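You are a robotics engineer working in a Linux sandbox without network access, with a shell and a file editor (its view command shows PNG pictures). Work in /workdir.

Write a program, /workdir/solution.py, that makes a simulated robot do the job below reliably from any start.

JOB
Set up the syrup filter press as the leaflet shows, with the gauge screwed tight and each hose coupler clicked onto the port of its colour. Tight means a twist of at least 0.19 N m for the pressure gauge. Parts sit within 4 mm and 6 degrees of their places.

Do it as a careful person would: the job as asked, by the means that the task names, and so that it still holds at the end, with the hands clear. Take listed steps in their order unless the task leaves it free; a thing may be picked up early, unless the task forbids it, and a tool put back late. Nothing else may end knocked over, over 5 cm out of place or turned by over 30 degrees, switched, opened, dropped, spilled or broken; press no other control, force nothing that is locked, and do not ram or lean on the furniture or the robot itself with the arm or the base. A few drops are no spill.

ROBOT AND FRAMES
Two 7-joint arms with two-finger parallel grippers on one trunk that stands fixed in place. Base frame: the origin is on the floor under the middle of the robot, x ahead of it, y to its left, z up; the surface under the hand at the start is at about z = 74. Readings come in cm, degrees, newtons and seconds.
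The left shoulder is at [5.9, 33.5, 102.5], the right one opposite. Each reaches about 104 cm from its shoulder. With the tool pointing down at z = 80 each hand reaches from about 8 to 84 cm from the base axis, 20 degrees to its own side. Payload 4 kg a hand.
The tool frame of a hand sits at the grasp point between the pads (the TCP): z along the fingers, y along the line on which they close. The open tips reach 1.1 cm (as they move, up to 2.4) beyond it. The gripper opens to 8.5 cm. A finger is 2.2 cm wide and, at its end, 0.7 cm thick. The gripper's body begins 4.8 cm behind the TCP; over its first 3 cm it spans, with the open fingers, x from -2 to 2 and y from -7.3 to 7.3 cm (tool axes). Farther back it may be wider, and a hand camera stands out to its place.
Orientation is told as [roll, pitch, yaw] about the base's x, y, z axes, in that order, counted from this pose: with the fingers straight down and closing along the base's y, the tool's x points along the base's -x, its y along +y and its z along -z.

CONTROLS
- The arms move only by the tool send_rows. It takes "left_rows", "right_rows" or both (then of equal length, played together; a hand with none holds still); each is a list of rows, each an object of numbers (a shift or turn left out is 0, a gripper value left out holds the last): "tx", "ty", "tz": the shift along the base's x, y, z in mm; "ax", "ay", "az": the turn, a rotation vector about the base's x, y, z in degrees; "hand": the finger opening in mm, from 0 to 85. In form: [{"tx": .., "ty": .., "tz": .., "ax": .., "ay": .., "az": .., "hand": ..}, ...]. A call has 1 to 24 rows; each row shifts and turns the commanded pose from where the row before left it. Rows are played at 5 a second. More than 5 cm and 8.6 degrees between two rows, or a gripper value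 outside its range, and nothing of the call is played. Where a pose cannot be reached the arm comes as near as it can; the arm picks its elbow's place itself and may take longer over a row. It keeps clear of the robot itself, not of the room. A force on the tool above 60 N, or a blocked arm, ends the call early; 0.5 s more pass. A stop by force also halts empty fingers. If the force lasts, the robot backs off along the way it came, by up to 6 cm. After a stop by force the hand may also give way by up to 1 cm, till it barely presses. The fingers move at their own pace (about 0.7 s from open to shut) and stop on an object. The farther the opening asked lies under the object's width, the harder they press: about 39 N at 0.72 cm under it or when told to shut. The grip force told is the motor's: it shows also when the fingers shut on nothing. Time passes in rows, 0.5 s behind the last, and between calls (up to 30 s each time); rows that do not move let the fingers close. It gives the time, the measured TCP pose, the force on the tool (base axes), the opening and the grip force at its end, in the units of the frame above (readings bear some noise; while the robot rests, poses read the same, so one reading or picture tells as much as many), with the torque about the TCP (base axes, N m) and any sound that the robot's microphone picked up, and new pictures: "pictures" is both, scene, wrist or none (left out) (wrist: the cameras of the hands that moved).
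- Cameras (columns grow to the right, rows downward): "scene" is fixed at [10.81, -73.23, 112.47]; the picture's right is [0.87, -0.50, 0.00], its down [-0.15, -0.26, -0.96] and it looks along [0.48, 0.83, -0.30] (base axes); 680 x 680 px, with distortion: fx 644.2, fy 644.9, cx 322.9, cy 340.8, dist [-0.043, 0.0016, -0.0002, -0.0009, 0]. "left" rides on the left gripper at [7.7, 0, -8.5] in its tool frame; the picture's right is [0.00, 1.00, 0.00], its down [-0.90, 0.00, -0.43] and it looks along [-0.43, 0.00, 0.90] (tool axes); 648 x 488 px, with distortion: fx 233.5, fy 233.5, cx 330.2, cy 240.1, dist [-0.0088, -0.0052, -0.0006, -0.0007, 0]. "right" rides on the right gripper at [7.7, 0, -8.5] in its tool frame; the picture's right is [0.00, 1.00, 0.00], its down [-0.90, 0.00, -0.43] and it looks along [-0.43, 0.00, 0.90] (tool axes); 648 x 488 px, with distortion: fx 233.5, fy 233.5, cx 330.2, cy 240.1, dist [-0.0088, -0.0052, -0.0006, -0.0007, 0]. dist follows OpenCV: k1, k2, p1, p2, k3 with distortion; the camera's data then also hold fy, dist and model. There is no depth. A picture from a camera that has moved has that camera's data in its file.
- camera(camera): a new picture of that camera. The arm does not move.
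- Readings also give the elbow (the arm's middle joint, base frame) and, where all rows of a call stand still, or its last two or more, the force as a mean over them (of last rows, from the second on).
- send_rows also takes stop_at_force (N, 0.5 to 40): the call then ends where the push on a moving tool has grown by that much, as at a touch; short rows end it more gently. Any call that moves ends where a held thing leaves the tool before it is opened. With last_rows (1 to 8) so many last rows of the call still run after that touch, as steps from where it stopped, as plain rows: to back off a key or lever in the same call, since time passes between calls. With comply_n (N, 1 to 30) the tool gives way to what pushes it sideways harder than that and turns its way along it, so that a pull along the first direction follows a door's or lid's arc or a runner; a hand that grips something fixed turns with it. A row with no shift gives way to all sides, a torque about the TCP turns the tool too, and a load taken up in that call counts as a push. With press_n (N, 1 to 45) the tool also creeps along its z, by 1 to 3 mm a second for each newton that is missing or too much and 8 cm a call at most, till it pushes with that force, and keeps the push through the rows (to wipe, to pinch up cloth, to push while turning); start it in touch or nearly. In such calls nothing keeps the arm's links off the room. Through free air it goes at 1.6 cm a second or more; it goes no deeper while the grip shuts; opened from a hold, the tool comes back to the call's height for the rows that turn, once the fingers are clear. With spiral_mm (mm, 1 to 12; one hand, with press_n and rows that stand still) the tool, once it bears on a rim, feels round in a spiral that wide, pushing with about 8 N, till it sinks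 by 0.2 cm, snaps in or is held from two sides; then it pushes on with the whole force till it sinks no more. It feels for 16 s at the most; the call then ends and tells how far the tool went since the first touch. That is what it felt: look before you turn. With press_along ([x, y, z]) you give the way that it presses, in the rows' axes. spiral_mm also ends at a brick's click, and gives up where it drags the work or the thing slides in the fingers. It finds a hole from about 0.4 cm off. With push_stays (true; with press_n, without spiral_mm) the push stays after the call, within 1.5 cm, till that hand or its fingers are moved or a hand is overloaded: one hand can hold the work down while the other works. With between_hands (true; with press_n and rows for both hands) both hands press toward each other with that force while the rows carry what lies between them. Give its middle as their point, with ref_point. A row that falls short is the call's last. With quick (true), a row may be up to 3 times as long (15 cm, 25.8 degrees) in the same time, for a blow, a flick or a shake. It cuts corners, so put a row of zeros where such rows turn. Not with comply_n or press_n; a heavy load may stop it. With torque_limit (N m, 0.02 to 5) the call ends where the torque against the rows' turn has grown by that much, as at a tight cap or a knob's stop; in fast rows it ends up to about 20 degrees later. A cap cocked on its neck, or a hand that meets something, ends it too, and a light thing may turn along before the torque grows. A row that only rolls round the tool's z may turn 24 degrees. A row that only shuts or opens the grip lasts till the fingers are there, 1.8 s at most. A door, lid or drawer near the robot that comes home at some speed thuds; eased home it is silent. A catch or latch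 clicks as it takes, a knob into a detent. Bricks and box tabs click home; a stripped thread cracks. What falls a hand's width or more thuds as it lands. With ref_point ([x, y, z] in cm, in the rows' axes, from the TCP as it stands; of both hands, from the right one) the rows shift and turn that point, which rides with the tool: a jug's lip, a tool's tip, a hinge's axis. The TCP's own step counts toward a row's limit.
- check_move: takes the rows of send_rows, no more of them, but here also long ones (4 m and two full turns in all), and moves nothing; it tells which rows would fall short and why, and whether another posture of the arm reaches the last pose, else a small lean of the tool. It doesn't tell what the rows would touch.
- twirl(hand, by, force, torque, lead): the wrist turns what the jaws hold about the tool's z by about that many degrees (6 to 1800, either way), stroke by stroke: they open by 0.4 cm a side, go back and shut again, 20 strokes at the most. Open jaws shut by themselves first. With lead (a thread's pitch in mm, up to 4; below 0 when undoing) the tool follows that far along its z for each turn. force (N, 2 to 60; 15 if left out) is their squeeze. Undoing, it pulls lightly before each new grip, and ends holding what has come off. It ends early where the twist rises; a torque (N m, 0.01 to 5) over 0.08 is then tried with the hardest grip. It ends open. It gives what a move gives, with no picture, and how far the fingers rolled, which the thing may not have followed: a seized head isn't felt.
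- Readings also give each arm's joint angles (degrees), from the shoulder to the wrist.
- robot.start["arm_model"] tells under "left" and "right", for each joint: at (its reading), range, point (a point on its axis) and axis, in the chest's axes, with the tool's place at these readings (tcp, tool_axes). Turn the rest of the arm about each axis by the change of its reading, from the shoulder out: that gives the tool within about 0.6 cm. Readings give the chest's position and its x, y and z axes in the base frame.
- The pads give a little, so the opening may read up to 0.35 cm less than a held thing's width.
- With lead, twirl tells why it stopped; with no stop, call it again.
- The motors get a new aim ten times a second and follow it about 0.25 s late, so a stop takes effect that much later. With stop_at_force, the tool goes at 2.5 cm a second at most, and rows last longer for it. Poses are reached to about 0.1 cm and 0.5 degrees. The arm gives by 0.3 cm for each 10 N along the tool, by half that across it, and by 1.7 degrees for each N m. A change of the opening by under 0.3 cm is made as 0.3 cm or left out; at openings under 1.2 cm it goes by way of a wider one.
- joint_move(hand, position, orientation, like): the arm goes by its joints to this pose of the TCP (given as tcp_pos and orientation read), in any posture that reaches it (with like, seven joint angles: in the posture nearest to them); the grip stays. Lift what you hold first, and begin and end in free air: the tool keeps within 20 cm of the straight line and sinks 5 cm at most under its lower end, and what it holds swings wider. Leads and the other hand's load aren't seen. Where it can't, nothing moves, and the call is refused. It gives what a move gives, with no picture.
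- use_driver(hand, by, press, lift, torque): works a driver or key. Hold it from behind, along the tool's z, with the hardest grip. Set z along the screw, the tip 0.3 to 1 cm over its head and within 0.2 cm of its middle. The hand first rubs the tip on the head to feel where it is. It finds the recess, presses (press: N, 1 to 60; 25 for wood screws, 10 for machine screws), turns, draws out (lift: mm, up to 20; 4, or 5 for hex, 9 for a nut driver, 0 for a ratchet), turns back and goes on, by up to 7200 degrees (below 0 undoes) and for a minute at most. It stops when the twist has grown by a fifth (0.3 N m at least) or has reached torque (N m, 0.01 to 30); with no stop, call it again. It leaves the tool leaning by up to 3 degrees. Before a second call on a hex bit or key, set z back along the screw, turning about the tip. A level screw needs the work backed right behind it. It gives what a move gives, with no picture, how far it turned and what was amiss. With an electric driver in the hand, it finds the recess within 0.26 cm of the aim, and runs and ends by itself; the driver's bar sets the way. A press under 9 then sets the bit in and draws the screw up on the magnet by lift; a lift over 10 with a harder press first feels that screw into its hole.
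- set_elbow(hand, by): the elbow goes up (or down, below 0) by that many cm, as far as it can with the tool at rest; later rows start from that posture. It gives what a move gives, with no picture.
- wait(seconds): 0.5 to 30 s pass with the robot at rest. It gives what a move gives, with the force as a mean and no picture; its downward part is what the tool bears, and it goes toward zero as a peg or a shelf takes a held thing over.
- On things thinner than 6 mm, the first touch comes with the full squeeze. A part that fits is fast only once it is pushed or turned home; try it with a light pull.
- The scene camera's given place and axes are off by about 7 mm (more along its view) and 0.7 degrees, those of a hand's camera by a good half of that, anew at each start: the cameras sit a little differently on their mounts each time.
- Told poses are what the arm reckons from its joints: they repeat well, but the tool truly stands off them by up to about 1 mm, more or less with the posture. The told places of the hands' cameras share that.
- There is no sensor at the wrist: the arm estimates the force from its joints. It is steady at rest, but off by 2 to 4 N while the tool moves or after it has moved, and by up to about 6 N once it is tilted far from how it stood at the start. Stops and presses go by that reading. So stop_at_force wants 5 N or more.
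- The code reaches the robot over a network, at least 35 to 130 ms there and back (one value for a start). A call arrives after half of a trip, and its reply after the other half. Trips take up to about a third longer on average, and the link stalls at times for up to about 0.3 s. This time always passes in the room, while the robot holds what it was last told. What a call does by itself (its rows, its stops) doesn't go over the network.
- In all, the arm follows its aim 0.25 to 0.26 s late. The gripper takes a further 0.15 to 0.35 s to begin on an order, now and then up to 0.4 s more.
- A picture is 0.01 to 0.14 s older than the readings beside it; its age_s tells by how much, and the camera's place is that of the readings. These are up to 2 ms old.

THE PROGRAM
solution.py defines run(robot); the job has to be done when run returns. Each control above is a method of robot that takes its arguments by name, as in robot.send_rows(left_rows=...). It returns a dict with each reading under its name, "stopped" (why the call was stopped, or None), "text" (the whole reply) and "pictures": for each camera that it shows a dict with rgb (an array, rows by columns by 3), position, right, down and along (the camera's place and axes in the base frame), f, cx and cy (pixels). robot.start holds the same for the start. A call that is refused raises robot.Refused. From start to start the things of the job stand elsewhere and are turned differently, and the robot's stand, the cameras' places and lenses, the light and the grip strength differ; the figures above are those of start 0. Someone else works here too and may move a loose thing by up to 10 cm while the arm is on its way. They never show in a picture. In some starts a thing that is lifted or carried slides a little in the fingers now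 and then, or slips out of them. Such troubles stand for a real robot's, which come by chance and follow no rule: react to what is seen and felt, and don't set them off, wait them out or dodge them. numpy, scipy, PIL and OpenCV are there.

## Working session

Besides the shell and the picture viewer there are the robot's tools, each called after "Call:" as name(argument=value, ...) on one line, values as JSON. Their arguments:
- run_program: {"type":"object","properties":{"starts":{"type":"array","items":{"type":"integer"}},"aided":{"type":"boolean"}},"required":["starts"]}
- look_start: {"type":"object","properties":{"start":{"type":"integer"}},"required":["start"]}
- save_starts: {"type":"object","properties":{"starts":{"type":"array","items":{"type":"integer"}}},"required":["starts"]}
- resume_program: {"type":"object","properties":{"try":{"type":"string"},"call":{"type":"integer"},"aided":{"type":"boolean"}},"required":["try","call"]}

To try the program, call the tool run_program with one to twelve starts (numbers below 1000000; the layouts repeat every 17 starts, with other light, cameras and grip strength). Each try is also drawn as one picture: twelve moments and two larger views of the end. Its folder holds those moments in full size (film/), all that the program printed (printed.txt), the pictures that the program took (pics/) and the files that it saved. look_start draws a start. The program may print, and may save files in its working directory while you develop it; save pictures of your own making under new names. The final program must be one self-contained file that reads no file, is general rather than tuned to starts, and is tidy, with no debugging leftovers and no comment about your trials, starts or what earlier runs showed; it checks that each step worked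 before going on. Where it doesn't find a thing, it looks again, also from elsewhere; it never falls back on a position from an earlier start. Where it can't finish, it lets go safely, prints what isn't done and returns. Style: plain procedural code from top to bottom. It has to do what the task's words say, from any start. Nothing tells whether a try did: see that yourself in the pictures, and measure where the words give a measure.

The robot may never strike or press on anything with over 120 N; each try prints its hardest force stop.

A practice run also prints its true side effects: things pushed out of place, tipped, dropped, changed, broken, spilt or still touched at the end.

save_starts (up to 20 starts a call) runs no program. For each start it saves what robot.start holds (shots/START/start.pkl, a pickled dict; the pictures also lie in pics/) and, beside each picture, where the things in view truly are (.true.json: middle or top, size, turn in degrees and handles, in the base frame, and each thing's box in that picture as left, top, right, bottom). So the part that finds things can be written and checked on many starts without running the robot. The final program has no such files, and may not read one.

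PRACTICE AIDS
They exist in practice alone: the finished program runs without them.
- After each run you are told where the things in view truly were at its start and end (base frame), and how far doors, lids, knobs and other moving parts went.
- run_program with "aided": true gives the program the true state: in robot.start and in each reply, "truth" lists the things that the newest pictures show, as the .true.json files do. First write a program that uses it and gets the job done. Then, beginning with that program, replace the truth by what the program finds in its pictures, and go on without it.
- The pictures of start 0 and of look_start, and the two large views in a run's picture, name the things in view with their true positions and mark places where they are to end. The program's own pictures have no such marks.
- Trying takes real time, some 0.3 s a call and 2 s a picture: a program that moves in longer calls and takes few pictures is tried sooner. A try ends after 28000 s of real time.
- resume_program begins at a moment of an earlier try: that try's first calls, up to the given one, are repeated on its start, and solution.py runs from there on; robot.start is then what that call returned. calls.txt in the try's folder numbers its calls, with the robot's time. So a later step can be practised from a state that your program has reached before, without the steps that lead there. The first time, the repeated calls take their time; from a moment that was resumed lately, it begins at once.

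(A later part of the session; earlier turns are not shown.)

```bash
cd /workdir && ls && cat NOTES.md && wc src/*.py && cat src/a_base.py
```

```text
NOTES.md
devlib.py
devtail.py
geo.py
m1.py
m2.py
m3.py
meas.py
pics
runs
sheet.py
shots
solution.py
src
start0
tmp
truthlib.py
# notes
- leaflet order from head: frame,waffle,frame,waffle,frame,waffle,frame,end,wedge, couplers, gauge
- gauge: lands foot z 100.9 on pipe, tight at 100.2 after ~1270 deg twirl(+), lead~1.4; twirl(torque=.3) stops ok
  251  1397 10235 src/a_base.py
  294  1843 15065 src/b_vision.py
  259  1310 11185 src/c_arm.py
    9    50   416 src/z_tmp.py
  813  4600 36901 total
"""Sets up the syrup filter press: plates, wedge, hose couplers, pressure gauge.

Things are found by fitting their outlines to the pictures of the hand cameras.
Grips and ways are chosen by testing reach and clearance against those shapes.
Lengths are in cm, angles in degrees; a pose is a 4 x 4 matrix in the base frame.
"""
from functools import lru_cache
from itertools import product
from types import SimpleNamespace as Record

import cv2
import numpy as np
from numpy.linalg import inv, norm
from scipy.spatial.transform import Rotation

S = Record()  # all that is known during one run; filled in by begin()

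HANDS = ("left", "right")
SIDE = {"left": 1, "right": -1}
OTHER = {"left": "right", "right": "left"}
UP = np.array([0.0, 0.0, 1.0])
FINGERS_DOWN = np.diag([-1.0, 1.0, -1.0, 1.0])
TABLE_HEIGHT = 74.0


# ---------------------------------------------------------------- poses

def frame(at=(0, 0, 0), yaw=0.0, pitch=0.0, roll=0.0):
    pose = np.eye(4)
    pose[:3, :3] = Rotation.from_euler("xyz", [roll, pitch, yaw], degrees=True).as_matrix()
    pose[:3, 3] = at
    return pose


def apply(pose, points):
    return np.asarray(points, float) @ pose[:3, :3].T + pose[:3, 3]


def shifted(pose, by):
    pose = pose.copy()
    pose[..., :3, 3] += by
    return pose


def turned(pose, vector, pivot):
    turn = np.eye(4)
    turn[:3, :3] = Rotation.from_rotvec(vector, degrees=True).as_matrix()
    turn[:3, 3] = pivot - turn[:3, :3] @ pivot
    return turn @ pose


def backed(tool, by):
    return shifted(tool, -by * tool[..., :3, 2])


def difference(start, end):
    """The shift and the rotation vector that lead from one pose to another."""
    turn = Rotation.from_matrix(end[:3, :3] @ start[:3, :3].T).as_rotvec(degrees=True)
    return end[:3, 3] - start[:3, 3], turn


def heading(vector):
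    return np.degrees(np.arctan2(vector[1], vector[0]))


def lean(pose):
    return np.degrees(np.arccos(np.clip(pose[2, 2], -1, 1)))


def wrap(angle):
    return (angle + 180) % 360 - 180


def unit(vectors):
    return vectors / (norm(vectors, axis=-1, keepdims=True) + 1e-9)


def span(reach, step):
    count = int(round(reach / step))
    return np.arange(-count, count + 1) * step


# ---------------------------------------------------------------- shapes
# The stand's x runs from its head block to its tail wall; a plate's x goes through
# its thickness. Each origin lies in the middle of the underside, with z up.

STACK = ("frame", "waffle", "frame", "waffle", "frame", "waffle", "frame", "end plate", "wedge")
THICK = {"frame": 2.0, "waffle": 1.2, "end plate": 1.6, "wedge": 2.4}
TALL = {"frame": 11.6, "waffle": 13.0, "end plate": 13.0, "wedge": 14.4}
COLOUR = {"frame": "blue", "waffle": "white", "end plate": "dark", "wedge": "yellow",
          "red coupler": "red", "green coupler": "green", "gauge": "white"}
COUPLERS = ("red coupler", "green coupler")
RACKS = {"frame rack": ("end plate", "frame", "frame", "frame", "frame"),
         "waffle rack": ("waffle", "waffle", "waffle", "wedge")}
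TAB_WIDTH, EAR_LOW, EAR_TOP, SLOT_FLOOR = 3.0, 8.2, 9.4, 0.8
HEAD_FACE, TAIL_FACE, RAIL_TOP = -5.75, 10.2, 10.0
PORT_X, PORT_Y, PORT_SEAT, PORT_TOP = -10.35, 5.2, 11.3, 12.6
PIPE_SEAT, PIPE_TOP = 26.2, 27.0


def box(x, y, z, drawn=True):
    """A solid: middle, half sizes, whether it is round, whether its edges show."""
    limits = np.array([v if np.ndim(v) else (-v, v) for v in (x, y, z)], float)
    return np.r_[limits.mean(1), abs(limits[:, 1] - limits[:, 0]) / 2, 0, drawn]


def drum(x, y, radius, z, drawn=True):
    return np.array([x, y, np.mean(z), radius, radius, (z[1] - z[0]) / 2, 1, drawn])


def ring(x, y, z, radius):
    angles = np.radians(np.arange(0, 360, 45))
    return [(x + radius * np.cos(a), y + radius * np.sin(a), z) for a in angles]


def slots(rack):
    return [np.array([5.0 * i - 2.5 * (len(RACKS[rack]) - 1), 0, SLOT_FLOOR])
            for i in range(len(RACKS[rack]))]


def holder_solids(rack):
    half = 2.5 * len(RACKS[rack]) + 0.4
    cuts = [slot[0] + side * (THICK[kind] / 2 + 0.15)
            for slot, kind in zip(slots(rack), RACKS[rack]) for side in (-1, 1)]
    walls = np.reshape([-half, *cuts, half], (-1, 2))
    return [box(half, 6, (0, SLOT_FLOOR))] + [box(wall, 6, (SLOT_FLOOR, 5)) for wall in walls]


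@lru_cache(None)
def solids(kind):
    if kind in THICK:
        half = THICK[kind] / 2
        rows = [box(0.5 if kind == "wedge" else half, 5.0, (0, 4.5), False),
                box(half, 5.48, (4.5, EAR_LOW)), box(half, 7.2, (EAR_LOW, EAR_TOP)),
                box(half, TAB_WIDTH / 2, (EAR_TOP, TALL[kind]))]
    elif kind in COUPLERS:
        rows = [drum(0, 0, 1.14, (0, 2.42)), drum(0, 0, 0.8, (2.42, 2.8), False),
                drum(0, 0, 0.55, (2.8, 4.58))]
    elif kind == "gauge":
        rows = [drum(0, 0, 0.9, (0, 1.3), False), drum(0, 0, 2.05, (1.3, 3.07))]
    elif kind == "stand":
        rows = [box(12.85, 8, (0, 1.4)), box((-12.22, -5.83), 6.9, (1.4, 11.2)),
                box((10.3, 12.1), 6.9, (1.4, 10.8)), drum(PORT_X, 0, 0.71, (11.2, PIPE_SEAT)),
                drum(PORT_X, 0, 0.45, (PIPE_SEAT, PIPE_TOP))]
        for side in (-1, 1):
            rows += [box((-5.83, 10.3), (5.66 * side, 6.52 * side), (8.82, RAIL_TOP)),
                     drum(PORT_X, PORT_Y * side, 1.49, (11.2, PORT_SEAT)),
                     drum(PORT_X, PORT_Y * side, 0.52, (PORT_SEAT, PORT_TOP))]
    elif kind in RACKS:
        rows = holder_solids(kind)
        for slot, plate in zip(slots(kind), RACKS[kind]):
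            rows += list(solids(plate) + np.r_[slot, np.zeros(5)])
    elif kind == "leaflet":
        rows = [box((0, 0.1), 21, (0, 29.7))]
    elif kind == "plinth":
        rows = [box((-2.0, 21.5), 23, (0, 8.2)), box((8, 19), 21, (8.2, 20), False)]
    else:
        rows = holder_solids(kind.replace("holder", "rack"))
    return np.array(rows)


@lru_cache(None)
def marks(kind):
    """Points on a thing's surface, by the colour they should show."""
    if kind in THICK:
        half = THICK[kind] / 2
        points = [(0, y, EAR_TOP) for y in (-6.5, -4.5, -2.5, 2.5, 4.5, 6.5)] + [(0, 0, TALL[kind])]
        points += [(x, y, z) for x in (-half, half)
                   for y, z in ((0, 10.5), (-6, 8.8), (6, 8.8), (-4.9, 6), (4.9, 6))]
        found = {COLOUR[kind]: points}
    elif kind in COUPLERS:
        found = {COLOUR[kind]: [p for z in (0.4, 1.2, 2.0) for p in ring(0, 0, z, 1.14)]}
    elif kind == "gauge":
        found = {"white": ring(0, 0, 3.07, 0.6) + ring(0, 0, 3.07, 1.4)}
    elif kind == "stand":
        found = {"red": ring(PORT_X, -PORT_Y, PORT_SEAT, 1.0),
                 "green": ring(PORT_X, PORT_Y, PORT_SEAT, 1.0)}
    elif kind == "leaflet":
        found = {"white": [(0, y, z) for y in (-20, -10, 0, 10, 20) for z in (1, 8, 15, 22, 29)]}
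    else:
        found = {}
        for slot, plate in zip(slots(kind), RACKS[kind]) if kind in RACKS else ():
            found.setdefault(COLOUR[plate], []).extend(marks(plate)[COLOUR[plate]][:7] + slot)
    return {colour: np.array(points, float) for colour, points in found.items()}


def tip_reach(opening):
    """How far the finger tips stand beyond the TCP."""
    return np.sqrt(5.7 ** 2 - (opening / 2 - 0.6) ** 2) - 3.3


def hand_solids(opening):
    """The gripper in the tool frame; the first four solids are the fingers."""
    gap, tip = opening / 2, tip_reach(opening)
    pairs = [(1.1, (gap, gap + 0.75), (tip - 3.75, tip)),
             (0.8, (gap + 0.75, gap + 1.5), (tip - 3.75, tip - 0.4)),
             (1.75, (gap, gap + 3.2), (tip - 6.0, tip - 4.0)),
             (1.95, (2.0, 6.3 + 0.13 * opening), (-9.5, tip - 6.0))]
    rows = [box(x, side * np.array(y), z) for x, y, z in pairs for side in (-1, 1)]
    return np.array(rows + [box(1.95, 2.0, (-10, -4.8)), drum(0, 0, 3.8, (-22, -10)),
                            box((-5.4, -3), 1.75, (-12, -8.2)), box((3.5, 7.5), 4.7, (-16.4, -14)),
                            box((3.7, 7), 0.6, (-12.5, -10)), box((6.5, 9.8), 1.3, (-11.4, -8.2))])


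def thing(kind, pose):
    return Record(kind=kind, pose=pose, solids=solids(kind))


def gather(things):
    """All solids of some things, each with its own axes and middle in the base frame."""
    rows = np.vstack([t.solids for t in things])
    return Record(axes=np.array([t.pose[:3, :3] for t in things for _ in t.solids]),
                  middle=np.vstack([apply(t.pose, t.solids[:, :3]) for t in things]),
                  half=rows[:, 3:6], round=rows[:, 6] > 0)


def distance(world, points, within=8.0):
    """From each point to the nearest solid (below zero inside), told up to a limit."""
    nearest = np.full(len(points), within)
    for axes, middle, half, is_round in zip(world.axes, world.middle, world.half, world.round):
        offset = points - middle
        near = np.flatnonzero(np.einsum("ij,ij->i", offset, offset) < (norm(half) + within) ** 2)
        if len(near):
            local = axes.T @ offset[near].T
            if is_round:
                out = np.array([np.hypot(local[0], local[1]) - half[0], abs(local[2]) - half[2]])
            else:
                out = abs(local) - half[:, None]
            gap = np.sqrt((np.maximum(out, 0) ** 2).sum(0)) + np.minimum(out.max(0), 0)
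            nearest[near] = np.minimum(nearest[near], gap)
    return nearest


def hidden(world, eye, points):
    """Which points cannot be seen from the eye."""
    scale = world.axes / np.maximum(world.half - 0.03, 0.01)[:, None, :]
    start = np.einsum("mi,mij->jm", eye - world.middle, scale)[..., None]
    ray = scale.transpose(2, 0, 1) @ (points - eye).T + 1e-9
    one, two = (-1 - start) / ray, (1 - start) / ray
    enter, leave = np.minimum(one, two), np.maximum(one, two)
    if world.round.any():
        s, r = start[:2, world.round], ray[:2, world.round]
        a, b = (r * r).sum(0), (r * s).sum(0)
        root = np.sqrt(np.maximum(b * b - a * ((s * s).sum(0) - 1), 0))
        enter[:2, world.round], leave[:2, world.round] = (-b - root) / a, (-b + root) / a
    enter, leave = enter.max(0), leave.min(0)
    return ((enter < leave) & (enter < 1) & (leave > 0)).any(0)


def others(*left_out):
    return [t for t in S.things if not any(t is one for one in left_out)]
```

```bash
cd /workdir && cat src/b_vision.py
```

```text
# ---------------------------------------------------------------- seeing

def make_view(hand, reply):
    picture = reply["pictures"][hand]
    lens = np.array([[picture["f"], 0, picture["cx"]],
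                     [0, picture.get("fy", picture["f"]), picture["cy"]], [0, 0, 1]], float)
    rgb = np.asarray(picture["rgb"], np.float32)
    grid = cv2.initUndistortRectifyMap(lens, np.array(picture.get("dist", np.zeros(5)), float),
                                       None, lens, rgb.shape[1::-1], cv2.CV_32FC1)
    rgb = cv2.remap(rgb, *grid, cv2.INTER_CUBIC, borderMode=cv2.BORDER_REPLICATE)
    pose = frame(picture["position"])
    axes = np.column_stack([picture[axis] for axis in ("right", "down", "along")])
    pose[:3, :3] = Rotation.from_matrix(axes).as_matrix()
    gripper = hand_solids(reply[hand + "_grip_width"])[:9] + [0, 0, 0, 0.15, 0.15, 0.15, 0, 0]
    return Record(hand=hand, told=pose, lens=lens, maps={},
                  rgb=np.clip(cv2.GaussianBlur(rgb, (0, 0), 0.6), 0, 255),
                  gripper=Record(pose=tool_pose(hand, reply), solids=gripper))


def camera_pose(view):
    return view.told @ S.mount[view.hand]


def projection(view):
    return view.lens @ inv(camera_pose(view))[:3]


def ramp(value, low, high):
    return np.clip((value - low) / (high - low), 0, 1)


def colour_map(view, colour, slack=0):
    """How much each pixel, or one within the slack, looks like a colour."""
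    if (colour, slack) not in view.maps:
        hue, vivid, light = cv2.split(cv2.cvtColor(view.rgb / 255, cv2.COLOR_RGB2HSV))
        if colour == "white":
            match = ramp(vivid, 0.36, 0.22) * ramp(light, 0.35, 0.55)
        elif colour == "dark":
            match = ramp(vivid, 0.55, 0.4) * ramp(light, 0.9, 0.6) * ramp(abs(hue - 215), 20, 40)
        else:
            middle, width, least = {"red": (0, 15, 0.3), "green": (125, 50, 0.14),
                                    "blue": (215, 25, 0.2), "yellow": (50, 12, 0.5)}[colour]
            match = (ramp(abs(wrap(hue - middle)), width + 3, width - 3)
                     * ramp(vivid, least * 0.7, least * 1.2) * ramp(light, 0.06, 0.14))
        view.maps[colour, slack] = cv2.dilate(match, np.ones((2 * slack + 1,) * 2, np.uint8))
    return view.maps[colour, slack]


def edge_map(view, blur):
    """The edge direction at each pixel, as a complex number of twice its angle."""
    if blur not in view.maps:
        across, down = (cv2.Sobel(view.rgb, -1, *order, scale=1 / 8) for order in ((1, 0), (0, 1)))
        xx, yy, xy = (cv2.GaussianBlur(term.sum(2), (0, 0), 0.6)
                      for term in (across * across, down * down, across * down))
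        power = xx + yy
        power = np.maximum(power, 0.5 * cv2.dilate(power, np.ones((3, 3), np.uint8))) + 60
        real, imaginary = (cv2.GaussianBlur(term / power, (0, 0), blur) for term in (xx - yy, 2 * xy))
        view.maps[blur] = real + 1j * imaginary
    return view.maps[blur]


@lru_cache(None)
def fixed_edges(kind, step):
    """Points and directions along the edges and rims of a shape."""
    whole = gather([thing(kind, np.eye(4))])
    points, directions, axes = [], [], np.eye(3)
    for middle, half, (is_round, drawn) in (np.split(row, [3, 6]) for row in solids(kind)):
        if drawn and is_round:
            angles = np.linspace(0, 2 * np.pi, max(12, int(9 * half[0] / step)), endpoint=False)
            out = np.c_[np.cos(angles), np.sin(angles), 0 * angles]
            for end in (-1, 1):
                points.append(middle + half * (out + end * UP))
                directions.append(np.cross(UP, out))
        elif drawn:
            for axis, one, two in product(range(3), (-1, 1), (-1, 1)):
                first, second = one * axes[axis - 1], two * axes[axis - 2]
                along = np.linspace(-1, 1, int(2 * half[axis] / step) + 3)[1:-1, None]
                line = middle + half * (first + second + along * axes[axis])
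                filled = [distance(whole, line + 0.03 * nudge) < 0
                          for nudge in (first - second, second - first, first + second)]
                line = line[~(filled[0] | filled[1]) | filled[2]]
                points.append(line)
                directions.append(np.tile(axes[axis], (len(line), 1)))
    return np.vstack(points), np.vstack(directions)


def outline(item, eye, step):
    """Edge points and directions in the base frame, with the flanks of round solids."""
    points, directions = ([part] for part in fixed_edges(item.kind, step))
    eye = apply(inv(item.pose), eye)
    for solid in item.solids[(item.solids[:, 6:].min(1) > 0) & (item.solids[:, 5] > 0.2)]:
        middle, half = solid[:3], solid[3:6]
        toward = (eye - middle)[:2]
        if norm(toward) > half[0]:
            along = np.linspace(-1, 1, int(3 * half[2] / step) + 3)[1:-1, None]
            for side in (-1, 1):
                angle = np.radians(heading(toward)) + side * np.arccos(half[0] / norm(toward))
                points.append(middle + half * ([np.cos(angle), np.sin(angle), 0] + along * UP))
                directions.append(np.tile(UP, (len(along), 1)))
    return apply(item.pose, np.vstack(points)), np.vstack(directions) @ item.pose[:3, :3].T


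def pixels(matrix, points):
    rays = points @ matrix[:, :3].T + matrix[:, 3]
    return rays[:, :2] / np.maximum(rays[:, 2:], 0.01)


def in_sight(view, points, world):
    at = pixels(projection(view), points)
    seen = ((at > 6) & (at < np.array(view.rgb.shape[1::-1]) - 7)).all(1)
    seen[seen] = ~hidden(world, camera_pose(view)[:3, 3], points[seen])
    return seen


def seen_edges(view, item, world, step):
    """The visible edge points of a thing, their pixels and their normals in the picture."""
    points, directions = outline(item, camera_pose(view)[:3, 3], step)
    seen = in_sight(view, points, world)
    points, matrix = points[seen], projection(view)
    at = pixels(matrix, points)
    along = unit(pixels(matrix, points + 0.01 * directions[seen]) - at)
    return points, at, along[:, ::-1] * [-1, 1]


def sample_step(item):
    return 0.25 if item.kind in COUPLERS + ("gauge",) else 0.4 if item.kind in THICK else 0.7


def look_up(image, matrix, points, shifts):
    """Values of an image under points, for each shift of them."""
    rays = (points @ matrix[:, :3].T + matrix[:, 3]).T.astype(np.float32)
    rays = rays[:, None, :] + (matrix[:, :3] @ shifts.T).astype(np.float32)[:, :, None]
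    column, row = (rays[:2] / np.maximum(rays[2], 0.1) + 0.5).astype(np.int32)
    return image[row.clip(0, image.shape[0] - 1), column.clip(0, image.shape[1] - 1)]


def likeness(item, views, shifts=np.zeros((1, 3)), blur=0.5):
    """From 0 to 1, how well a thing's edges and colours agree with the views, for each shift."""
    sums, counts = {"edge": np.zeros(len(shifts))}, {"edge": 8}
    for view in views:
        world, matrix = gather(others(item) + [item, view.gripper]), projection(view)
        points, _, normals = seen_edges(view, item, world, sample_step(item) * (2 if blur > 1 else 1))
        found = look_up(edge_map(view, blur), matrix, points, shifts)
        sums["edge"] += (found @ (normals[:, 0] - 1j * normals[:, 1]) ** 2).real
        counts["edge"] += len(points)
        for colour, spots in marks(item.kind).items():
            spots = apply(item.pose, spots)
            spots = spots[in_sight(view, spots, world)]
            found = look_up(colour_map(view, colour, int(blur)), matrix, spots, shifts)
            sums[colour] = sums.get(colour, 0.25) + found.sum(1)
            counts[colour] = counts.get(colour, 0.5) + len(spots)
    score = np.maximum(sums.pop("edge"), 0) / counts["edge"]
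    for colour, total in sums.items():
        score = score * ramp(total / counts[colour], 0, 0.7) ** (1 / len(sums))
    return score


def best_pose(item, views, poses, shifts, blur):
    """Puts a thing at the best of some poses and shifts; returns its likeness there."""
    best = (-1, item.pose)
    for item.pose in poses:
        score = likeness(item, views, shifts, blur)
        if score.max() > best[0]:
            best = (score.max(), shifted(item.pose, shifts[score.argmax()]))
    item.pose = best[1]
    return best[0]


def level_shifts(reach, step):
    return np.array(list(product(span(reach, step), span(reach, step), [0.0])))


def find_edges(view, at, normals, reach):
    """How far along each normal the picture has an edge, and how clear it is."""
    steps = span(reach + 1, 0.5)
    profile = 0
    for aside in (-1, 0, 1):
        line = (at + aside * normals[:, ::-1] * [-1, 1])[:, None] + steps[:, None] * normals[:, None]
        profile = profile + cv2.remap(view.rgb, line.astype(np.float32), None, cv2.INTER_CUBIC,
                                      borderMode=cv2.BORDER_REPLICATE) / 3
    slope = norm(profile[:, 2:] - profile[:, :-2], axis=2)
    before, middle, after = slope[:, :-2], slope[:, 1:-1], slope[:, 2:]
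    merit = (middle > before) * (middle >= after) * np.sqrt(middle) * np.exp(-(steps[2:-2] / reach) ** 2)
    best = np.arange(len(at)), merit.argmax(1)
    a, b, c = before[best], middle[best], after[best]
    offset = steps[2:-2][best[1]] + np.clip(0.25 * (a - c) / (a - 2 * b + c - 1e-6), -0.5, 0.5)
    return offset, ramp(b, 5, 30) * (merit[best] > 0)


def refine(items, views, spread, reaches=(4, 3, 2, 1.5), axes=None, calibrate=()):
    """Fits poses, and the mounts of some hands' cameras, to the edges in the views.

    spread tells how far the three shifts and three turns may be off, in the given
    frame or else along the base's axes about the thing's origin.
    """
    firmness = 1 / np.r_[np.tile(np.maximum(spread, 1e-4), len(items)), [0.5] * 6 * len(calibrate)] ** 2
    moved = np.zeros(len(firmness))
    for reach in reaches:
        blocks, errors, weights = [], [], []
        for view, (index, item) in product(views, enumerate(items)):
            world = gather(others(*items) + items + [view.gripper])
            points, at, normals = seen_edges(view, item, world, sample_step(item))
            if len(points) == 0:
                continue
            matrix = projection(view)
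            depth = points @ matrix[2, :3] + matrix[2, 3]
            slope = (normals @ matrix[:2, :3] - np.outer((normals * at).sum(1), matrix[2, :3])) / depth[:, None]
            block = np.zeros((len(points), len(firmness)))
            columns = [(index, frame(item.pose[:3, 3]) if axes is None else axes, 1)]
            if view.hand in calibrate:
                columns.append((len(items) + calibrate.index(view.hand), camera_pose(view), -1))
            for column, base, sign in columns:
                twist = np.radians(np.cross(points - base[:3, 3], slope))
                block[:, 6 * column:6 * column + 6] = sign * np.c_[slope @ base[:3, :3], twist @ base[:3, :3]]
            error, weight = find_edges(view, at, normals, reach)
            blocks.append(block)
            errors.append(error)
            weights.append(weight / 3)
        if not blocks:
            return
        block, error, weight = np.vstack(blocks), np.concatenate(errors), np.concatenate(weights)
        change = np.zeros(len(firmness))
        for _ in range(6):
            trust = weight / (1 + ((error - block @ change) / (0.3 * reach)) ** 2)
            change = np.linalg.solve(block.T @ (block * trust[:, None]) + np.diag(firmness),
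                                     block.T @ (trust * error) - firmness * moved)
        moved += change
        change = change.reshape(-1, 2, 3)
        for item, (shift, turn) in zip(items, change):
            base = frame(item.pose[:3, 3]) if axes is None else axes
            item.pose = shifted(turned(item.pose, base[:3, :3] @ turn, base[:3, 3]), base[:3, :3] @ shift)
        for hand, (shift, turn) in zip(calibrate, change[len(items):]):
            S.mount[hand] = S.mount[hand] @ turned(frame(shift), turn, shift)


def colour_spots(views, colour, height, size, count):
    """Places at a height over the table where the views show a patch of a colour."""
    xs, ys = np.arange(15, 100, 0.5), np.arange(-110, 110, 0.5)
    grid = np.stack(np.meshgrid(xs, ys, [S.table + height], indexing="ij"), -1).reshape(-1, 3)
    total, looks = np.zeros(len(grid)), np.full(len(grid), 0.5)
    for view in views:
        seen = in_sight(view, grid, gather([view.gripper]))
        match = look_up(colour_map(view, colour, 1), projection(view), grid, np.zeros((1, 3)))[0] * seen
        taken = np.flatnonzero(match > 0.1)
        seen[taken] = in_sight(view, grid[taken], gather(S.things + [view.gripper]))
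        total += match * seen
        looks += seen
    plan = (total / looks).reshape(len(xs), len(ys))
    plan = cv2.GaussianBlur(plan, (0, 0), 0.7 * size) - 0.7 * cv2.GaussianBlur(plan, (0, 0), 2 * size)
    peaks = np.flatnonzero((plan == cv2.dilate(plan, np.ones((7, 7), np.uint8))) & (plan > 0.02))
    return grid[peaks[np.argsort(-plan.ravel()[peaks])[:count]]]


def search(kind, views, seeds, resting, reach, yaws):
    """Tries a shape about some seed points; resting is its pose with the seed as origin."""
    best = None
    small = kind in COUPLERS + ("gauge",)
    for seed in seeds:
        item = thing(kind, np.eye(4))
        best_pose(item, views, [frame(seed, yaw) @ resting for yaw in yaws],
                  level_shifts(reach, 0.25 if small else 0.5), 1.0 if small else 2.0)
        poses = [turned(item.pose, yaw * UP, seed) for yaw in span(6, 1.5)]
        best_pose(item, views, poses, level_shifts(0.8, 0.2), 1.0)
        refine([item], views, (0.5, 0.5, 0, 0, 0, 5), (3, 2))
        item.score = likeness(item, views)[0]
        if best is None or item.score > best.score:
            best = item
    return best


def detect(kind, views):
    """The likeliest place of a thing that rests on the table and is not yet known."""
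    around = np.arange(0, 360, 6)
    if kind == "stand":
        reds, greens = (colour_spots(views, colour, PORT_SEAT, 3, 5) for colour in ("red", "green"))
        tries = [([red], frame((-PORT_X, PORT_Y, -PORT_SEAT)), 1.5, heading(green - red) - 90 + span(15, 3))
                 for red, green in product(reds, greens) if abs(norm(green - red) - 2 * PORT_Y) < 2.5]
    elif kind == "frame rack":
        tries = [(colour_spots(views, "blue", 10, 10, 2), frame((-2.5, 0, -10)), 6, around)]
    elif kind == "waffle rack":
        tries = [(colour_spots(views, "yellow", 10, 6, 3), frame((-7.5, 0, -10)), 5, around)]
    elif kind == "leaflet":
        seed = S.stand.pose[:3, 3] + [15, 0, 8.4]
        tries = [([seed], frame(pitch=30), 12, span(21, 3))]
    elif kind == "gauge":
        tries = [(colour_spots(views, "white", 3.07, 4, 8), frame((0, 0, -3.07)), 1.5, [0])]
    else:
        seeds = colour_spots(views, COLOUR[kind], 1.15, 2.5, 3)
        tries = [(seeds, frame((-1.3, 0, 0), pitch=90), 1.25, around[::2]),
                 (seeds, frame((0, 0, -1.15)), 1.25, [0])]
    found = [search(kind, views, *one) for one in tries]
    return max(filter(None, found), key=lambda item: item.score, default=None)
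```

```bash
cd /workdir && cat src/c_arm.py src/z_tmp.py tmp/survey.py devtail.py truthlib.py sheet.py
```

```text
# ---------------------------------------------------------------- reach and clearance

UPPER_ARM, FOREARM, WRIST_TO_TCP = 42.1, 31.5, 31.0


def tool_pose(hand, reply=None):
    reply = reply or S.reply
    roll, pitch, yaw = reply[hand + "_orientation"]
    return frame(reply[hand + "_tcp_pos"], yaw, pitch, roll) @ FINGERS_DOWN


def posture(hand, tools):
    """Joint angles, elbow and wrist for tool poses, with the elbow up."""
    along = tools[..., :3, 2]
    wrist = tools[..., :3, 3] - WRIST_TO_TCP * along
    line = wrist - S.shoulder[hand]
    stretch = norm(line, axis=-1)
    out = unit(line * [1, 1, 0])
    inner = (UPPER_ARM ** 2 + stretch ** 2 - FOREARM ** 2) / (2 * UPPER_ARM * stretch)
    slope = np.arccos(line[..., 2] / stretch) - np.arccos(np.clip(inner, -1, 1))
    upper = np.sin(slope)[..., None] * out + np.cos(slope)[..., None] * UP
    elbow = S.shoulder[hand] + UPPER_ARM * upper
    fore, hinge = unit(wrist - elbow), np.cross(UP, out)
    knuckle = unit(np.cross(fore, along))

    def angle(first, second, axis):
        return np.arctan2((np.cross(first, second) * axis).sum(-1), (first * second).sum(-1))

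    joints = [-SIDE[hand] * np.arctan2(out[..., 1], out[..., 0]), slope, 0 * slope,
              angle(upper, fore, hinge), SIDE[hand] * angle(hinge, knuckle, fore),
              angle(fore, along, knuckle), SIDE[hand] * angle(knuckle, -tools[..., :3, 1], along)]
    return Record(joints=np.degrees(np.stack(joints, -1)), elbow=elbow, wrist=wrist, stretch=stretch)


def strain(hand, tools):
    """0 where the arm is at ease in a pose, 1 at the most that it is asked to do."""
    arm = posture(hand, tools)
    q = np.moveaxis(arm.joints, -1, 0)
    limits = [(arm.stretch, 66, 72.2), (arm.stretch, 36, 28), (abs(q[0]), 75, 110),
              (abs(q[4]), 90, 135), (q[5], 35, 16), (q[5], 100, 111), (abs(q[6]), 125, 155),
              (norm((arm.wrist - S.shoulder[hand])[..., :2], axis=-1), 24, 17), (arm.wrist[..., 0], 20, 10)]
    return np.maximum(np.max([(value - easy) / (most - easy) for value, easy, most in limits], 0), 0)


def skin(shape, step):
    """Points all over the surface of some solids."""
    points = []
    for solid in shape:
        lines = [np.linspace(-1, 1, int(np.ceil(2 * half / step)) + 1) for half in solid[3:6]]
        grid = np.array(list(product(*lines)))
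        grid = grid[abs(grid).max(1) == 1]
        if solid[6]:
            grid[:, :2] = unit(grid[:, :2]) * abs(grid[:, :2]).max(1, keepdims=True)
        points.append(solid[:3] + grid * solid[3:6])
    return np.vstack(points)


@lru_cache(None)
def hand_points(opening):
    """Points of the hand in the tool frame, and the room that each one needs."""
    shape = hand_solids(opening)
    groups = [(skin(shape[:4], 1.1), 0.1), (skin(shape[4:6], 1.8), 0.3), (skin(shape[6:], 2.0), 0.7),
              (np.outer([-23, -25, -27], UP), 5.2), (np.outer([-29, -31], UP), 7.0)]
    return (np.vstack([points for points, _ in groups]),
            np.concatenate([np.full(len(points), room) for points, room in groups]))


def surroundings(*left_out):
    table = Record(pose=frame((60, 0, S.table)), solids=np.array([box(70, 150, (-20, 0))]))
    return gather(others(*left_out) + [table])


def room_for(world, poses, points, room=0.0):
    """The least spare room of some points that ride along, at each pose."""
    placed = points @ poses[:, :3, :3].transpose(0, 2, 1) + poses[:, None, :3, 3]
    gaps = distance(world, placed.reshape(-1, 3), np.max(room) + 3.0)
    return (gaps.reshape(len(poses), -1) - room).min(1)


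def clearance(hand, tools, opening, world):
    """The spare room of the hand and forearm at each tool pose."""
    tools = np.asarray(tools)
    points, room = hand_points(round(opening, 1))
    spare = [room_for(world, tools, points[part], room[part]) for part in (room < 1, room >= 1)]
    arm = posture(hand, tools)
    forearm = np.linspace(arm.wrist, arm.elbow, 8)
    spare.append(distance(world, forearm.reshape(-1, 3), 11.0).reshape(8, -1).min(0) - 8)
    return np.min(spare, 0)


def gap_to_other_arm(hand, tools):
    arm, other = posture(hand, tools), tool_pose(OTHER[hand])
    joints = [other[:3, 3], backed(other, WRIST_TO_TCP)[:3, 3], np.array(S.reply[OTHER[hand] + "_elbow"]),
              S.shoulder[OTHER[hand]]]
    theirs = np.vstack([np.linspace(a, b, 8) for a, b in zip(joints, joints[1:])])
    mine = np.concatenate([np.linspace(tools[:, :3, 3], arm.wrist, 6), np.linspace(arm.wrist, arm.elbow, 5)])
    return norm(mine[:, :, None] - theirs, axis=-1).min((0, 2))


# ---------------------------------------------------------------- ways through free air

def to_numbers(pose):
    """A pose as its place, the tilt of its z from the vertical, and a turn about that z."""
    tilt = unit(np.cross(UP, pose[:3, 2])) * lean(pose)
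    level = turned(pose, -tilt, pose[:3, 3])
    return np.r_[pose[:3, 3], tilt[:2], heading(level[:3, 0])]


def to_poses(numbers):
    tilt = Rotation.from_rotvec(np.c_[numbers[:, 3:5], np.zeros(len(numbers))], degrees=True)
    poses = np.tile(np.eye(4), (len(numbers), 1, 1))
    poses[:, :3, :3] = (tilt * Rotation.from_rotvec(np.outer(numbers[:, 5], UP), degrees=True)).as_matrix()
    poses[:, :3, 3] = numbers[:, :3]
    return poses


def row_counts(corners):
    legs = np.diff(corners, axis=0)
    return np.maximum(norm(legs[:, :3], axis=1) / 2.2, norm(legs[:, 3:], axis=1) / 7)


def detours(start, goal, riders):
    """Ways from start to goal by two corners, shortest first.

    A rider is a frame fixed to the tool whose tilt and turn change evenly on the way.
    """
    ways = {}
    for index, rider in enumerate(riders):
        first, last = to_numbers(start @ rider), to_numbers(goal @ rider)
        turn = wrap(last[5] - first[5])
        top = max(first[2], last[2])
        heights = [0, top, top + 3] + [S.table + h for h in (22, 28, 34, 40) if S.table + h > top + 4]
        for whole, height, back_one, back_two, upright in product(
                (turn, turn - np.copysign(360, turn)), heights, (0, 6, 13, 22), (0, 6, 13, 22), (0, 1)):
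            end = np.r_[last[:5], first[5] + whole]
            corners = np.array([first, first, end, end])
            corners[1:3, 2] = np.maximum(corners[1:3, 2], height)
            corners[1:3, 0] -= (back_one, back_two)
            corners[1:3, 3:5] *= 1 - upright
            length = row_counts(corners).sum() + 0.1 * (back_one + back_two)
            ways[index, corners.round().tobytes()] = (length, corners, rider)
    for _, corners, rider in sorted(ways.values(), key=lambda way: way[0]):
        legs = [np.linspace(a, b, int(np.ceil(count)) + 1)[1:]
                for a, b, count in zip(corners, corners[1:], row_counts(corners))]
        yield to_poses(np.vstack([corners[:1], *legs])) @ inv(rider)


def routes(hand, start, goal, opening, load=None):
    """Yields tool paths within reach that keep the hand and its load clear of all things."""
    world, riders = surroundings(load), [FINGERS_DOWN]
    if load is not None:
        held = inv(start) @ load.pose
        cargo = apply(held, skin(load.solids, 1.2))
        if lean(load.pose) < 25 and lean(goal @ held) < 25:
            riders = [shifted(held, -held[:3, 3])]

    def spare(tools):
        room = np.minimum(clearance(hand, tools, opening, world), gap_to_other_arm(hand, tools) - 17)
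        return room if load is None else np.minimum(room, room_for(world, tools, cargo, 0.3))

    ends = np.array([start, goal])
    room_at_ends, most = spare(ends) - 0.15, max(1.1, strain(hand, ends).max() + 0.05)
    for tools in detours(start, goal, riders):
        if strain(hand, tools).max() > most:
            continue
        if abs(np.diff(posture(hand, tools).joints, axis=0)).max(initial=0) > 30:
            continue
        away = norm(tools[:, None, :3, 3] - ends[:, :3, 3], axis=2)
        needed = np.minimum((room_at_ends + 0.15 * away).min(1), 1.5)
        if all((spare(tools[part]) >= needed[part]).all() for part in (np.s_[::4], np.s_[:])):
            yield tools


# ---------------------------------------------------------------- moving

def call(name, **arguments):
    S.reply = getattr(S.robot, name)(**arguments)
    return S.reply


def opening_of(hand):
    return S.reply[hand + "_grip_width"]


def force_on(hand):
    return np.array(S.reply[hand + "_ft_force"])


def rows_through(start, poses, step=4.5, turn_step=8.0):
    rows = []
    for pose in poses:
        shift, turn = difference(start, pose)
        count = int(np.ceil(max(norm(shift) / step, norm(turn) / turn_step, 1)))
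        values = np.r_[shift * 10, turn] / count
        rows += [dict(zip(("tx", "ty", "tz", "ax", "ay", "az"), values.tolist())) for _ in range(count)]
        start = pose
    return rows


def move(hand, poses, step=4.5, opening=None, **options):
    """Takes the tool through some poses; tells whether it got to the last one."""
    rows = rows_through(S.aim[hand], poses, step) + [{}]
    if opening is not None:
        rows[0]["hand"] = 10.0 * opening
    for part in np.array_split(rows, int(np.ceil(len(rows) / 24))):
        if call("send_rows", **{hand + "_rows": list(part)}, **options)["stopped"]:
            break
    shift, turn = difference(poses[-1], tool_pose(hand))
    if S.reply["stopped"] or norm(shift) > 0.6 or norm(turn) > 3:
        S.aim[hand] = tool_pose(hand)
        return norm(shift) < 0.15 and norm(turn) < 1
    S.aim[hand] = poses[-1]
    return True


def set_fingers(hand, opening):
    call("send_rows", **{hand + "_rows": [{"hand": 10.0 * opening}, {}, {}]})


def falls_short(hand, tools):
    waypoints = tools[np.unique(np.linspace(0, len(tools) - 1, 24).round().astype(int))]
    answer = S.robot.check_move(**{hand + "_rows": rows_through(S.aim[hand], waypoints, 400, 180)})
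    return "would fall short" in answer["text"]


def travel(hand, goal, opening=None, load=None):
    """Goes to a tool pose through free air; tells whether that worked."""
    start = tool_pose(hand)
    held = None if load is None else inv(start) @ load.pose
    widest = max(opening_of(hand), opening or 0)
    for _, tools in zip(range(4), routes(hand, start, goal, widest, load)):
        if falls_short(hand, tools):
            continue
        arrived = move(hand, tools, opening=opening)
        shift, turn = difference(S.aim[hand], tool_pose(hand))
        S.aim[hand] = shifted(turned(S.aim[hand], 0.5 * turn, goal[:3, 3]), 0.7 * shift)
        if load is not None:
            load.pose = tool_pose(hand) @ held
        return arrived
    return False


def swing_to(hand, goal):
    """Goes by the joints into the elbow-up posture; for use high over the table."""
    angles = Rotation.from_matrix((goal @ FINGERS_DOWN)[:3, :3]).as_euler("xyz", degrees=True)
    try:
        call("joint_move", hand=hand, position=goal[:3, 3].tolist(), orientation=angles.tolist(),
             like=posture(hand, goal).joints.tolist())
    except S.robot.Refused as e:
        print(e)  # DEV
        return False
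    S.aim[hand] = tool_pose(hand)
    return True


def look(hand):
    return make_view(hand, {**S.reply, "pictures": S.robot.camera(camera=hand)["pictures"]})

def begin(robot):
    vars(S).clear()
    S.robot, S.reply, S.things, S.table = robot, robot.start, [], TABLE_HEIGHT
    chest = frame(robot.start["chest position"])
    chest[:3, :3] = np.transpose(robot.start["chest axes"])
    S.shoulder = {hand: apply(chest, (6.0, 33.3 * SIDE[hand], 0)) for hand in HANDS}
    S.aim = {hand: tool_pose(hand) for hand in HANDS}
    S.mount = {hand: np.eye(4) for hand in HANDS}
def run(robot):
    begin(robot)
    middle = np.mean([S.aim[h][1, 3] for h in HANDS]) + 7
    for hand in HANDS:
        here = S.aim[hand]
        move(hand, [shifted(here, [-2, 0, max(0, 113 - here[2, 3])])])
        swing_to(hand, frame((44, middle + 24 * SIDE[hand], 113), 180, 45) @ FINGERS_DOWN)
    for hand in HANDS: look(hand)


# ---- development wrapper
import pickle as _pk, time as _tm
_run = run
class _Spy:
    def __init__(s, r): s.r = r; s.start = r.start; s.Refused = r.Refused; s.n = 0; s.f = open('log.pkl', 'wb'); s.t0 = _tm.process_time(); s.save('start', {}, r.start)
    def save(s, name, k, r):
        r = dict(r)
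        if r.get('pictures'): r['pictures'] = {c: {**p, 'rgb': cv2.imencode('.jpg', np.asarray(p['rgb'])[:, :, ::-1], [1, 96, cv2.IMWRITE_JPEG_SAMPLING_FACTOR, 0x111111])[1]} for c, p in r['pictures'].items()}
        st = dict(things=[(t.kind, t.pose.copy()) for t in getattr(S, 'things', [])], mount=dict(getattr(S, 'mount', {})), table=getattr(S, 'table', 74))
        _pk.dump((s.n, name, k, r, st), s.f); s.f.flush()
    def __getattr__(s, name):
        def f(**k):
            s.n += 1
            r = getattr(s.r, name)(**k); s.save(name, k, r)
            h = k.get('hand') or ('left' if 'left_rows' in k else 'right' if 'right_rows' in k else None)
            extra = [l[:230] for l in r['text'].split('\n') if not l.startswith(('left_', 'right_', 'chest', 'clock')) and 'joints allow' not in l]
            if name == 'check_move':
                if 'short' in r['text']: print(f'   #{s.n} check', extra)
            elif h: print(f'   #{s.n}', r['clock'], name[:5], h[0], {a: b for a, b in k.items() if not a.endswith('rows') and a not in ('hand', 'position', 'orientation', 'like', 'press_along')} or '', r[h + '_tcp_pos'], r[h + '_orientation'], 'F', r[h + '_ft_force'], 'T', r[h + '_wrist_torque'], 'w', r[h + '_grip_width'], 'q', [round(x) for x in r[h + '_joint angles']], *extra)
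            else: print(f'   #{s.n}', name, *k.values(), *[e for e in extra if 'sound' in e or 'heard' in e])
            return r
        return f
def run(robot):
    np.set_printoptions(precision=2, suppress=True, linewidth=200)
    spy = _Spy(robot); w = _tm.time()
    _run(spy)
    print('cpu', round(_tm.process_time() - spy.t0), 'wall', round(_tm.time() - w)); print(' ' * 2500)
import json,numpy as np
def things(s):
    T={}
    for c in ['scene','left','right']:
        for t in json.load(open(f'shots/{s%17}/pics/000_{c}.true.json'))['things']: T[(t['name'],tuple(t['centre']))]=t
    return list(T.values())
import sys, cv2, numpy as np
def sheet(files,out,cols,scale=1.0,crop=None):
    ims=[]
    for f in files:
        im=cv2.imread(f) if isinstance(f,str) else f
        if crop: im=im[crop[1]:crop[3],crop[0]:crop[2]]
        im=cv2.resize(im,None,fx=scale,fy=scale,interpolation=cv2.INTER_CUBIC if scale>1 else cv2.INTER_AREA)
        ims.append(im)
    h=max(i.shape[0] for i in ims); w=max(i.shape[1] for i in ims)
    rows=(len(ims)+cols-1)//cols
    S=np.zeros((rows*h,cols*w,3),np.uint8)
    for k,i in enumerate(ims): S[(k//cols)*h:(k//cols)*h+i.shape[0],(k%cols)*w:(k%cols)*w+i.shape[1]]=i
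    cv2.imwrite(out,S)
```

```bash
cd /workdir && ls runs runs/006* && for d in runs/006*; do echo == $d; cat $d/printed.txt | grep -v '^ *$'; ls $d/pics; done
```

```text
runs:
002_start0
003_start0
004_start0
006_start1
006_start16
006_start4

runs/006_start1:
calls.txt
film
film.png
log.pkl
pics
printed.txt
solution.py

runs/006_start16:
calls.txt
film
film.png
log.pkl
pics
printed.txt
solution.py

runs/006_start4:
calls.txt
film
film.png
log.pkl
pics
printed.txt
solution.py
== runs/006_start1
   #1 1.2 send_ l  [48.87, 18.95, 113.05] [0.0, -0.1, 0.0] F [-0.4, -0.6, -0.1] T [0.1, 0.04, 0.21] w 8.53 q [-6, 24, -40, 67, 15, 95, 149]
   #2 11.5 joint l  [43.98, 25.69, 112.97] [-0.1, 45.1, -180.0] F [1.0, -1.3, 0.0] T [0.24, 0.07, 0.32] w 8.53 q [23, -18, -1, 122, 28, 37, -41]
   #3 12.5 send_ r  [43.61, -29.61, 113.05] [0.0, -0.2, 0.0] F [0.3, 2.1, 0.1] T [-0.26, 0.29, -0.13] w 8.53 q [126, -27, 89, 83, 27, 96, 146]
   #4 23.3 joint r  [44.0, -22.35, 112.96] [0.1, 44.9, -179.8] F [-0.4, 1.5, 2.7] T [-0.3, 0.34, -0.06] w 8.53 q [37, -15, 3, 120, 38, 42, -55]
   #5 camera left
   #6 camera right
cpu 0 wall 16
000_left.json
000_left.png
000_right.json
000_right.png
000_scene.json
000_scene.png
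007_left.json
007_left.png
008_right.json
008_right.png
== runs/006_start16
   #1 1.2 send_ l  [45.85, 51.63, 113.0] [0.0, -0.1, 0.0] F [0.2, 0.7, 0.5] T [-0.07, -0.1, -0.08] w 8.53 q [10, 22, 55, 72, -18, 95, -138]
   #2 12.9 joint l  [44.06, 58.39, 113.01] [0.6, 45.0, -179.4] F [1.0, -0.6, 1.2] T [0.13, 0.25, 0.09] w 8.53 q [-40, 0, 17, 108, -47, 55, 80]
   #3 14.1 send_ r  [35.48, 3.05, 113.0] [0.2, 0.0, -0.1] F [-0.5, -0.7, 0.0] T [0.25, -0.15, 0.17] w 8.53 q [53, 21, 4, 65, -2, 94, 131]
   #4 25.6 joint r  [44.0, 10.36, 112.99] [0.2, 44.8, -180.0] F [-0.4, -1.2, -0.7] T [0.4, -0.34, 0.31] w 8.53 q [70, 22, 1, 80, 45, 67, -84]
   #5 camera left
   #6 camera right
cpu 0 wall 17
000_left.json
000_left.png
000_right.json
000_right.png
000_scene.json
000_scene.png
007_left.json
007_left.png
008_right.json
008_right.png
== runs/006_start4
   #1 1.2 send_ l  [41.45, 14.92, 112.97] [0.0, 0.0, 0.0] F [0.0, 1.5, -1.2] T [-0.31, 0.23, -0.07] w 8.52 q [3, 14, -33, 77, 8, 91, 146]
   #2 11.7 joint l  [44.02, 23.51, 113.0] [0.0, 45.0, 179.8] F [0.5, -1.2, -2.7] T [0.21, -0.29, 0.08] w 8.52 q [30, -16, 0, 121, 33, 39, -49]
   #3 13.1 send_ r  [43.44, -29.85, 112.97] [-0.1, -0.2, 0.0] F [0.3, 0.1, 0.5] T [-0.03, 0.0, 0.01] w 8.52 q [-48, 28, -86, 80, 28, 96, 146]
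   #4 23.5 joint r  [44.04, -24.42, 113.0] [0.0, 44.8, 179.9] F [0.3, 0.2, 0.3] T [-0.12, 0.02, -0.03] w 8.52 q [29, -17, 1, 121, 32, 39, -47]
   #5 camera left
   #6 camera right
cpu 0 wall 16
000_left.json
000_left.png
000_right.json
000_right.png
000_scene.json
000_scene.png
007_left.json
007_left.png
008_right.json
008_right.png
```

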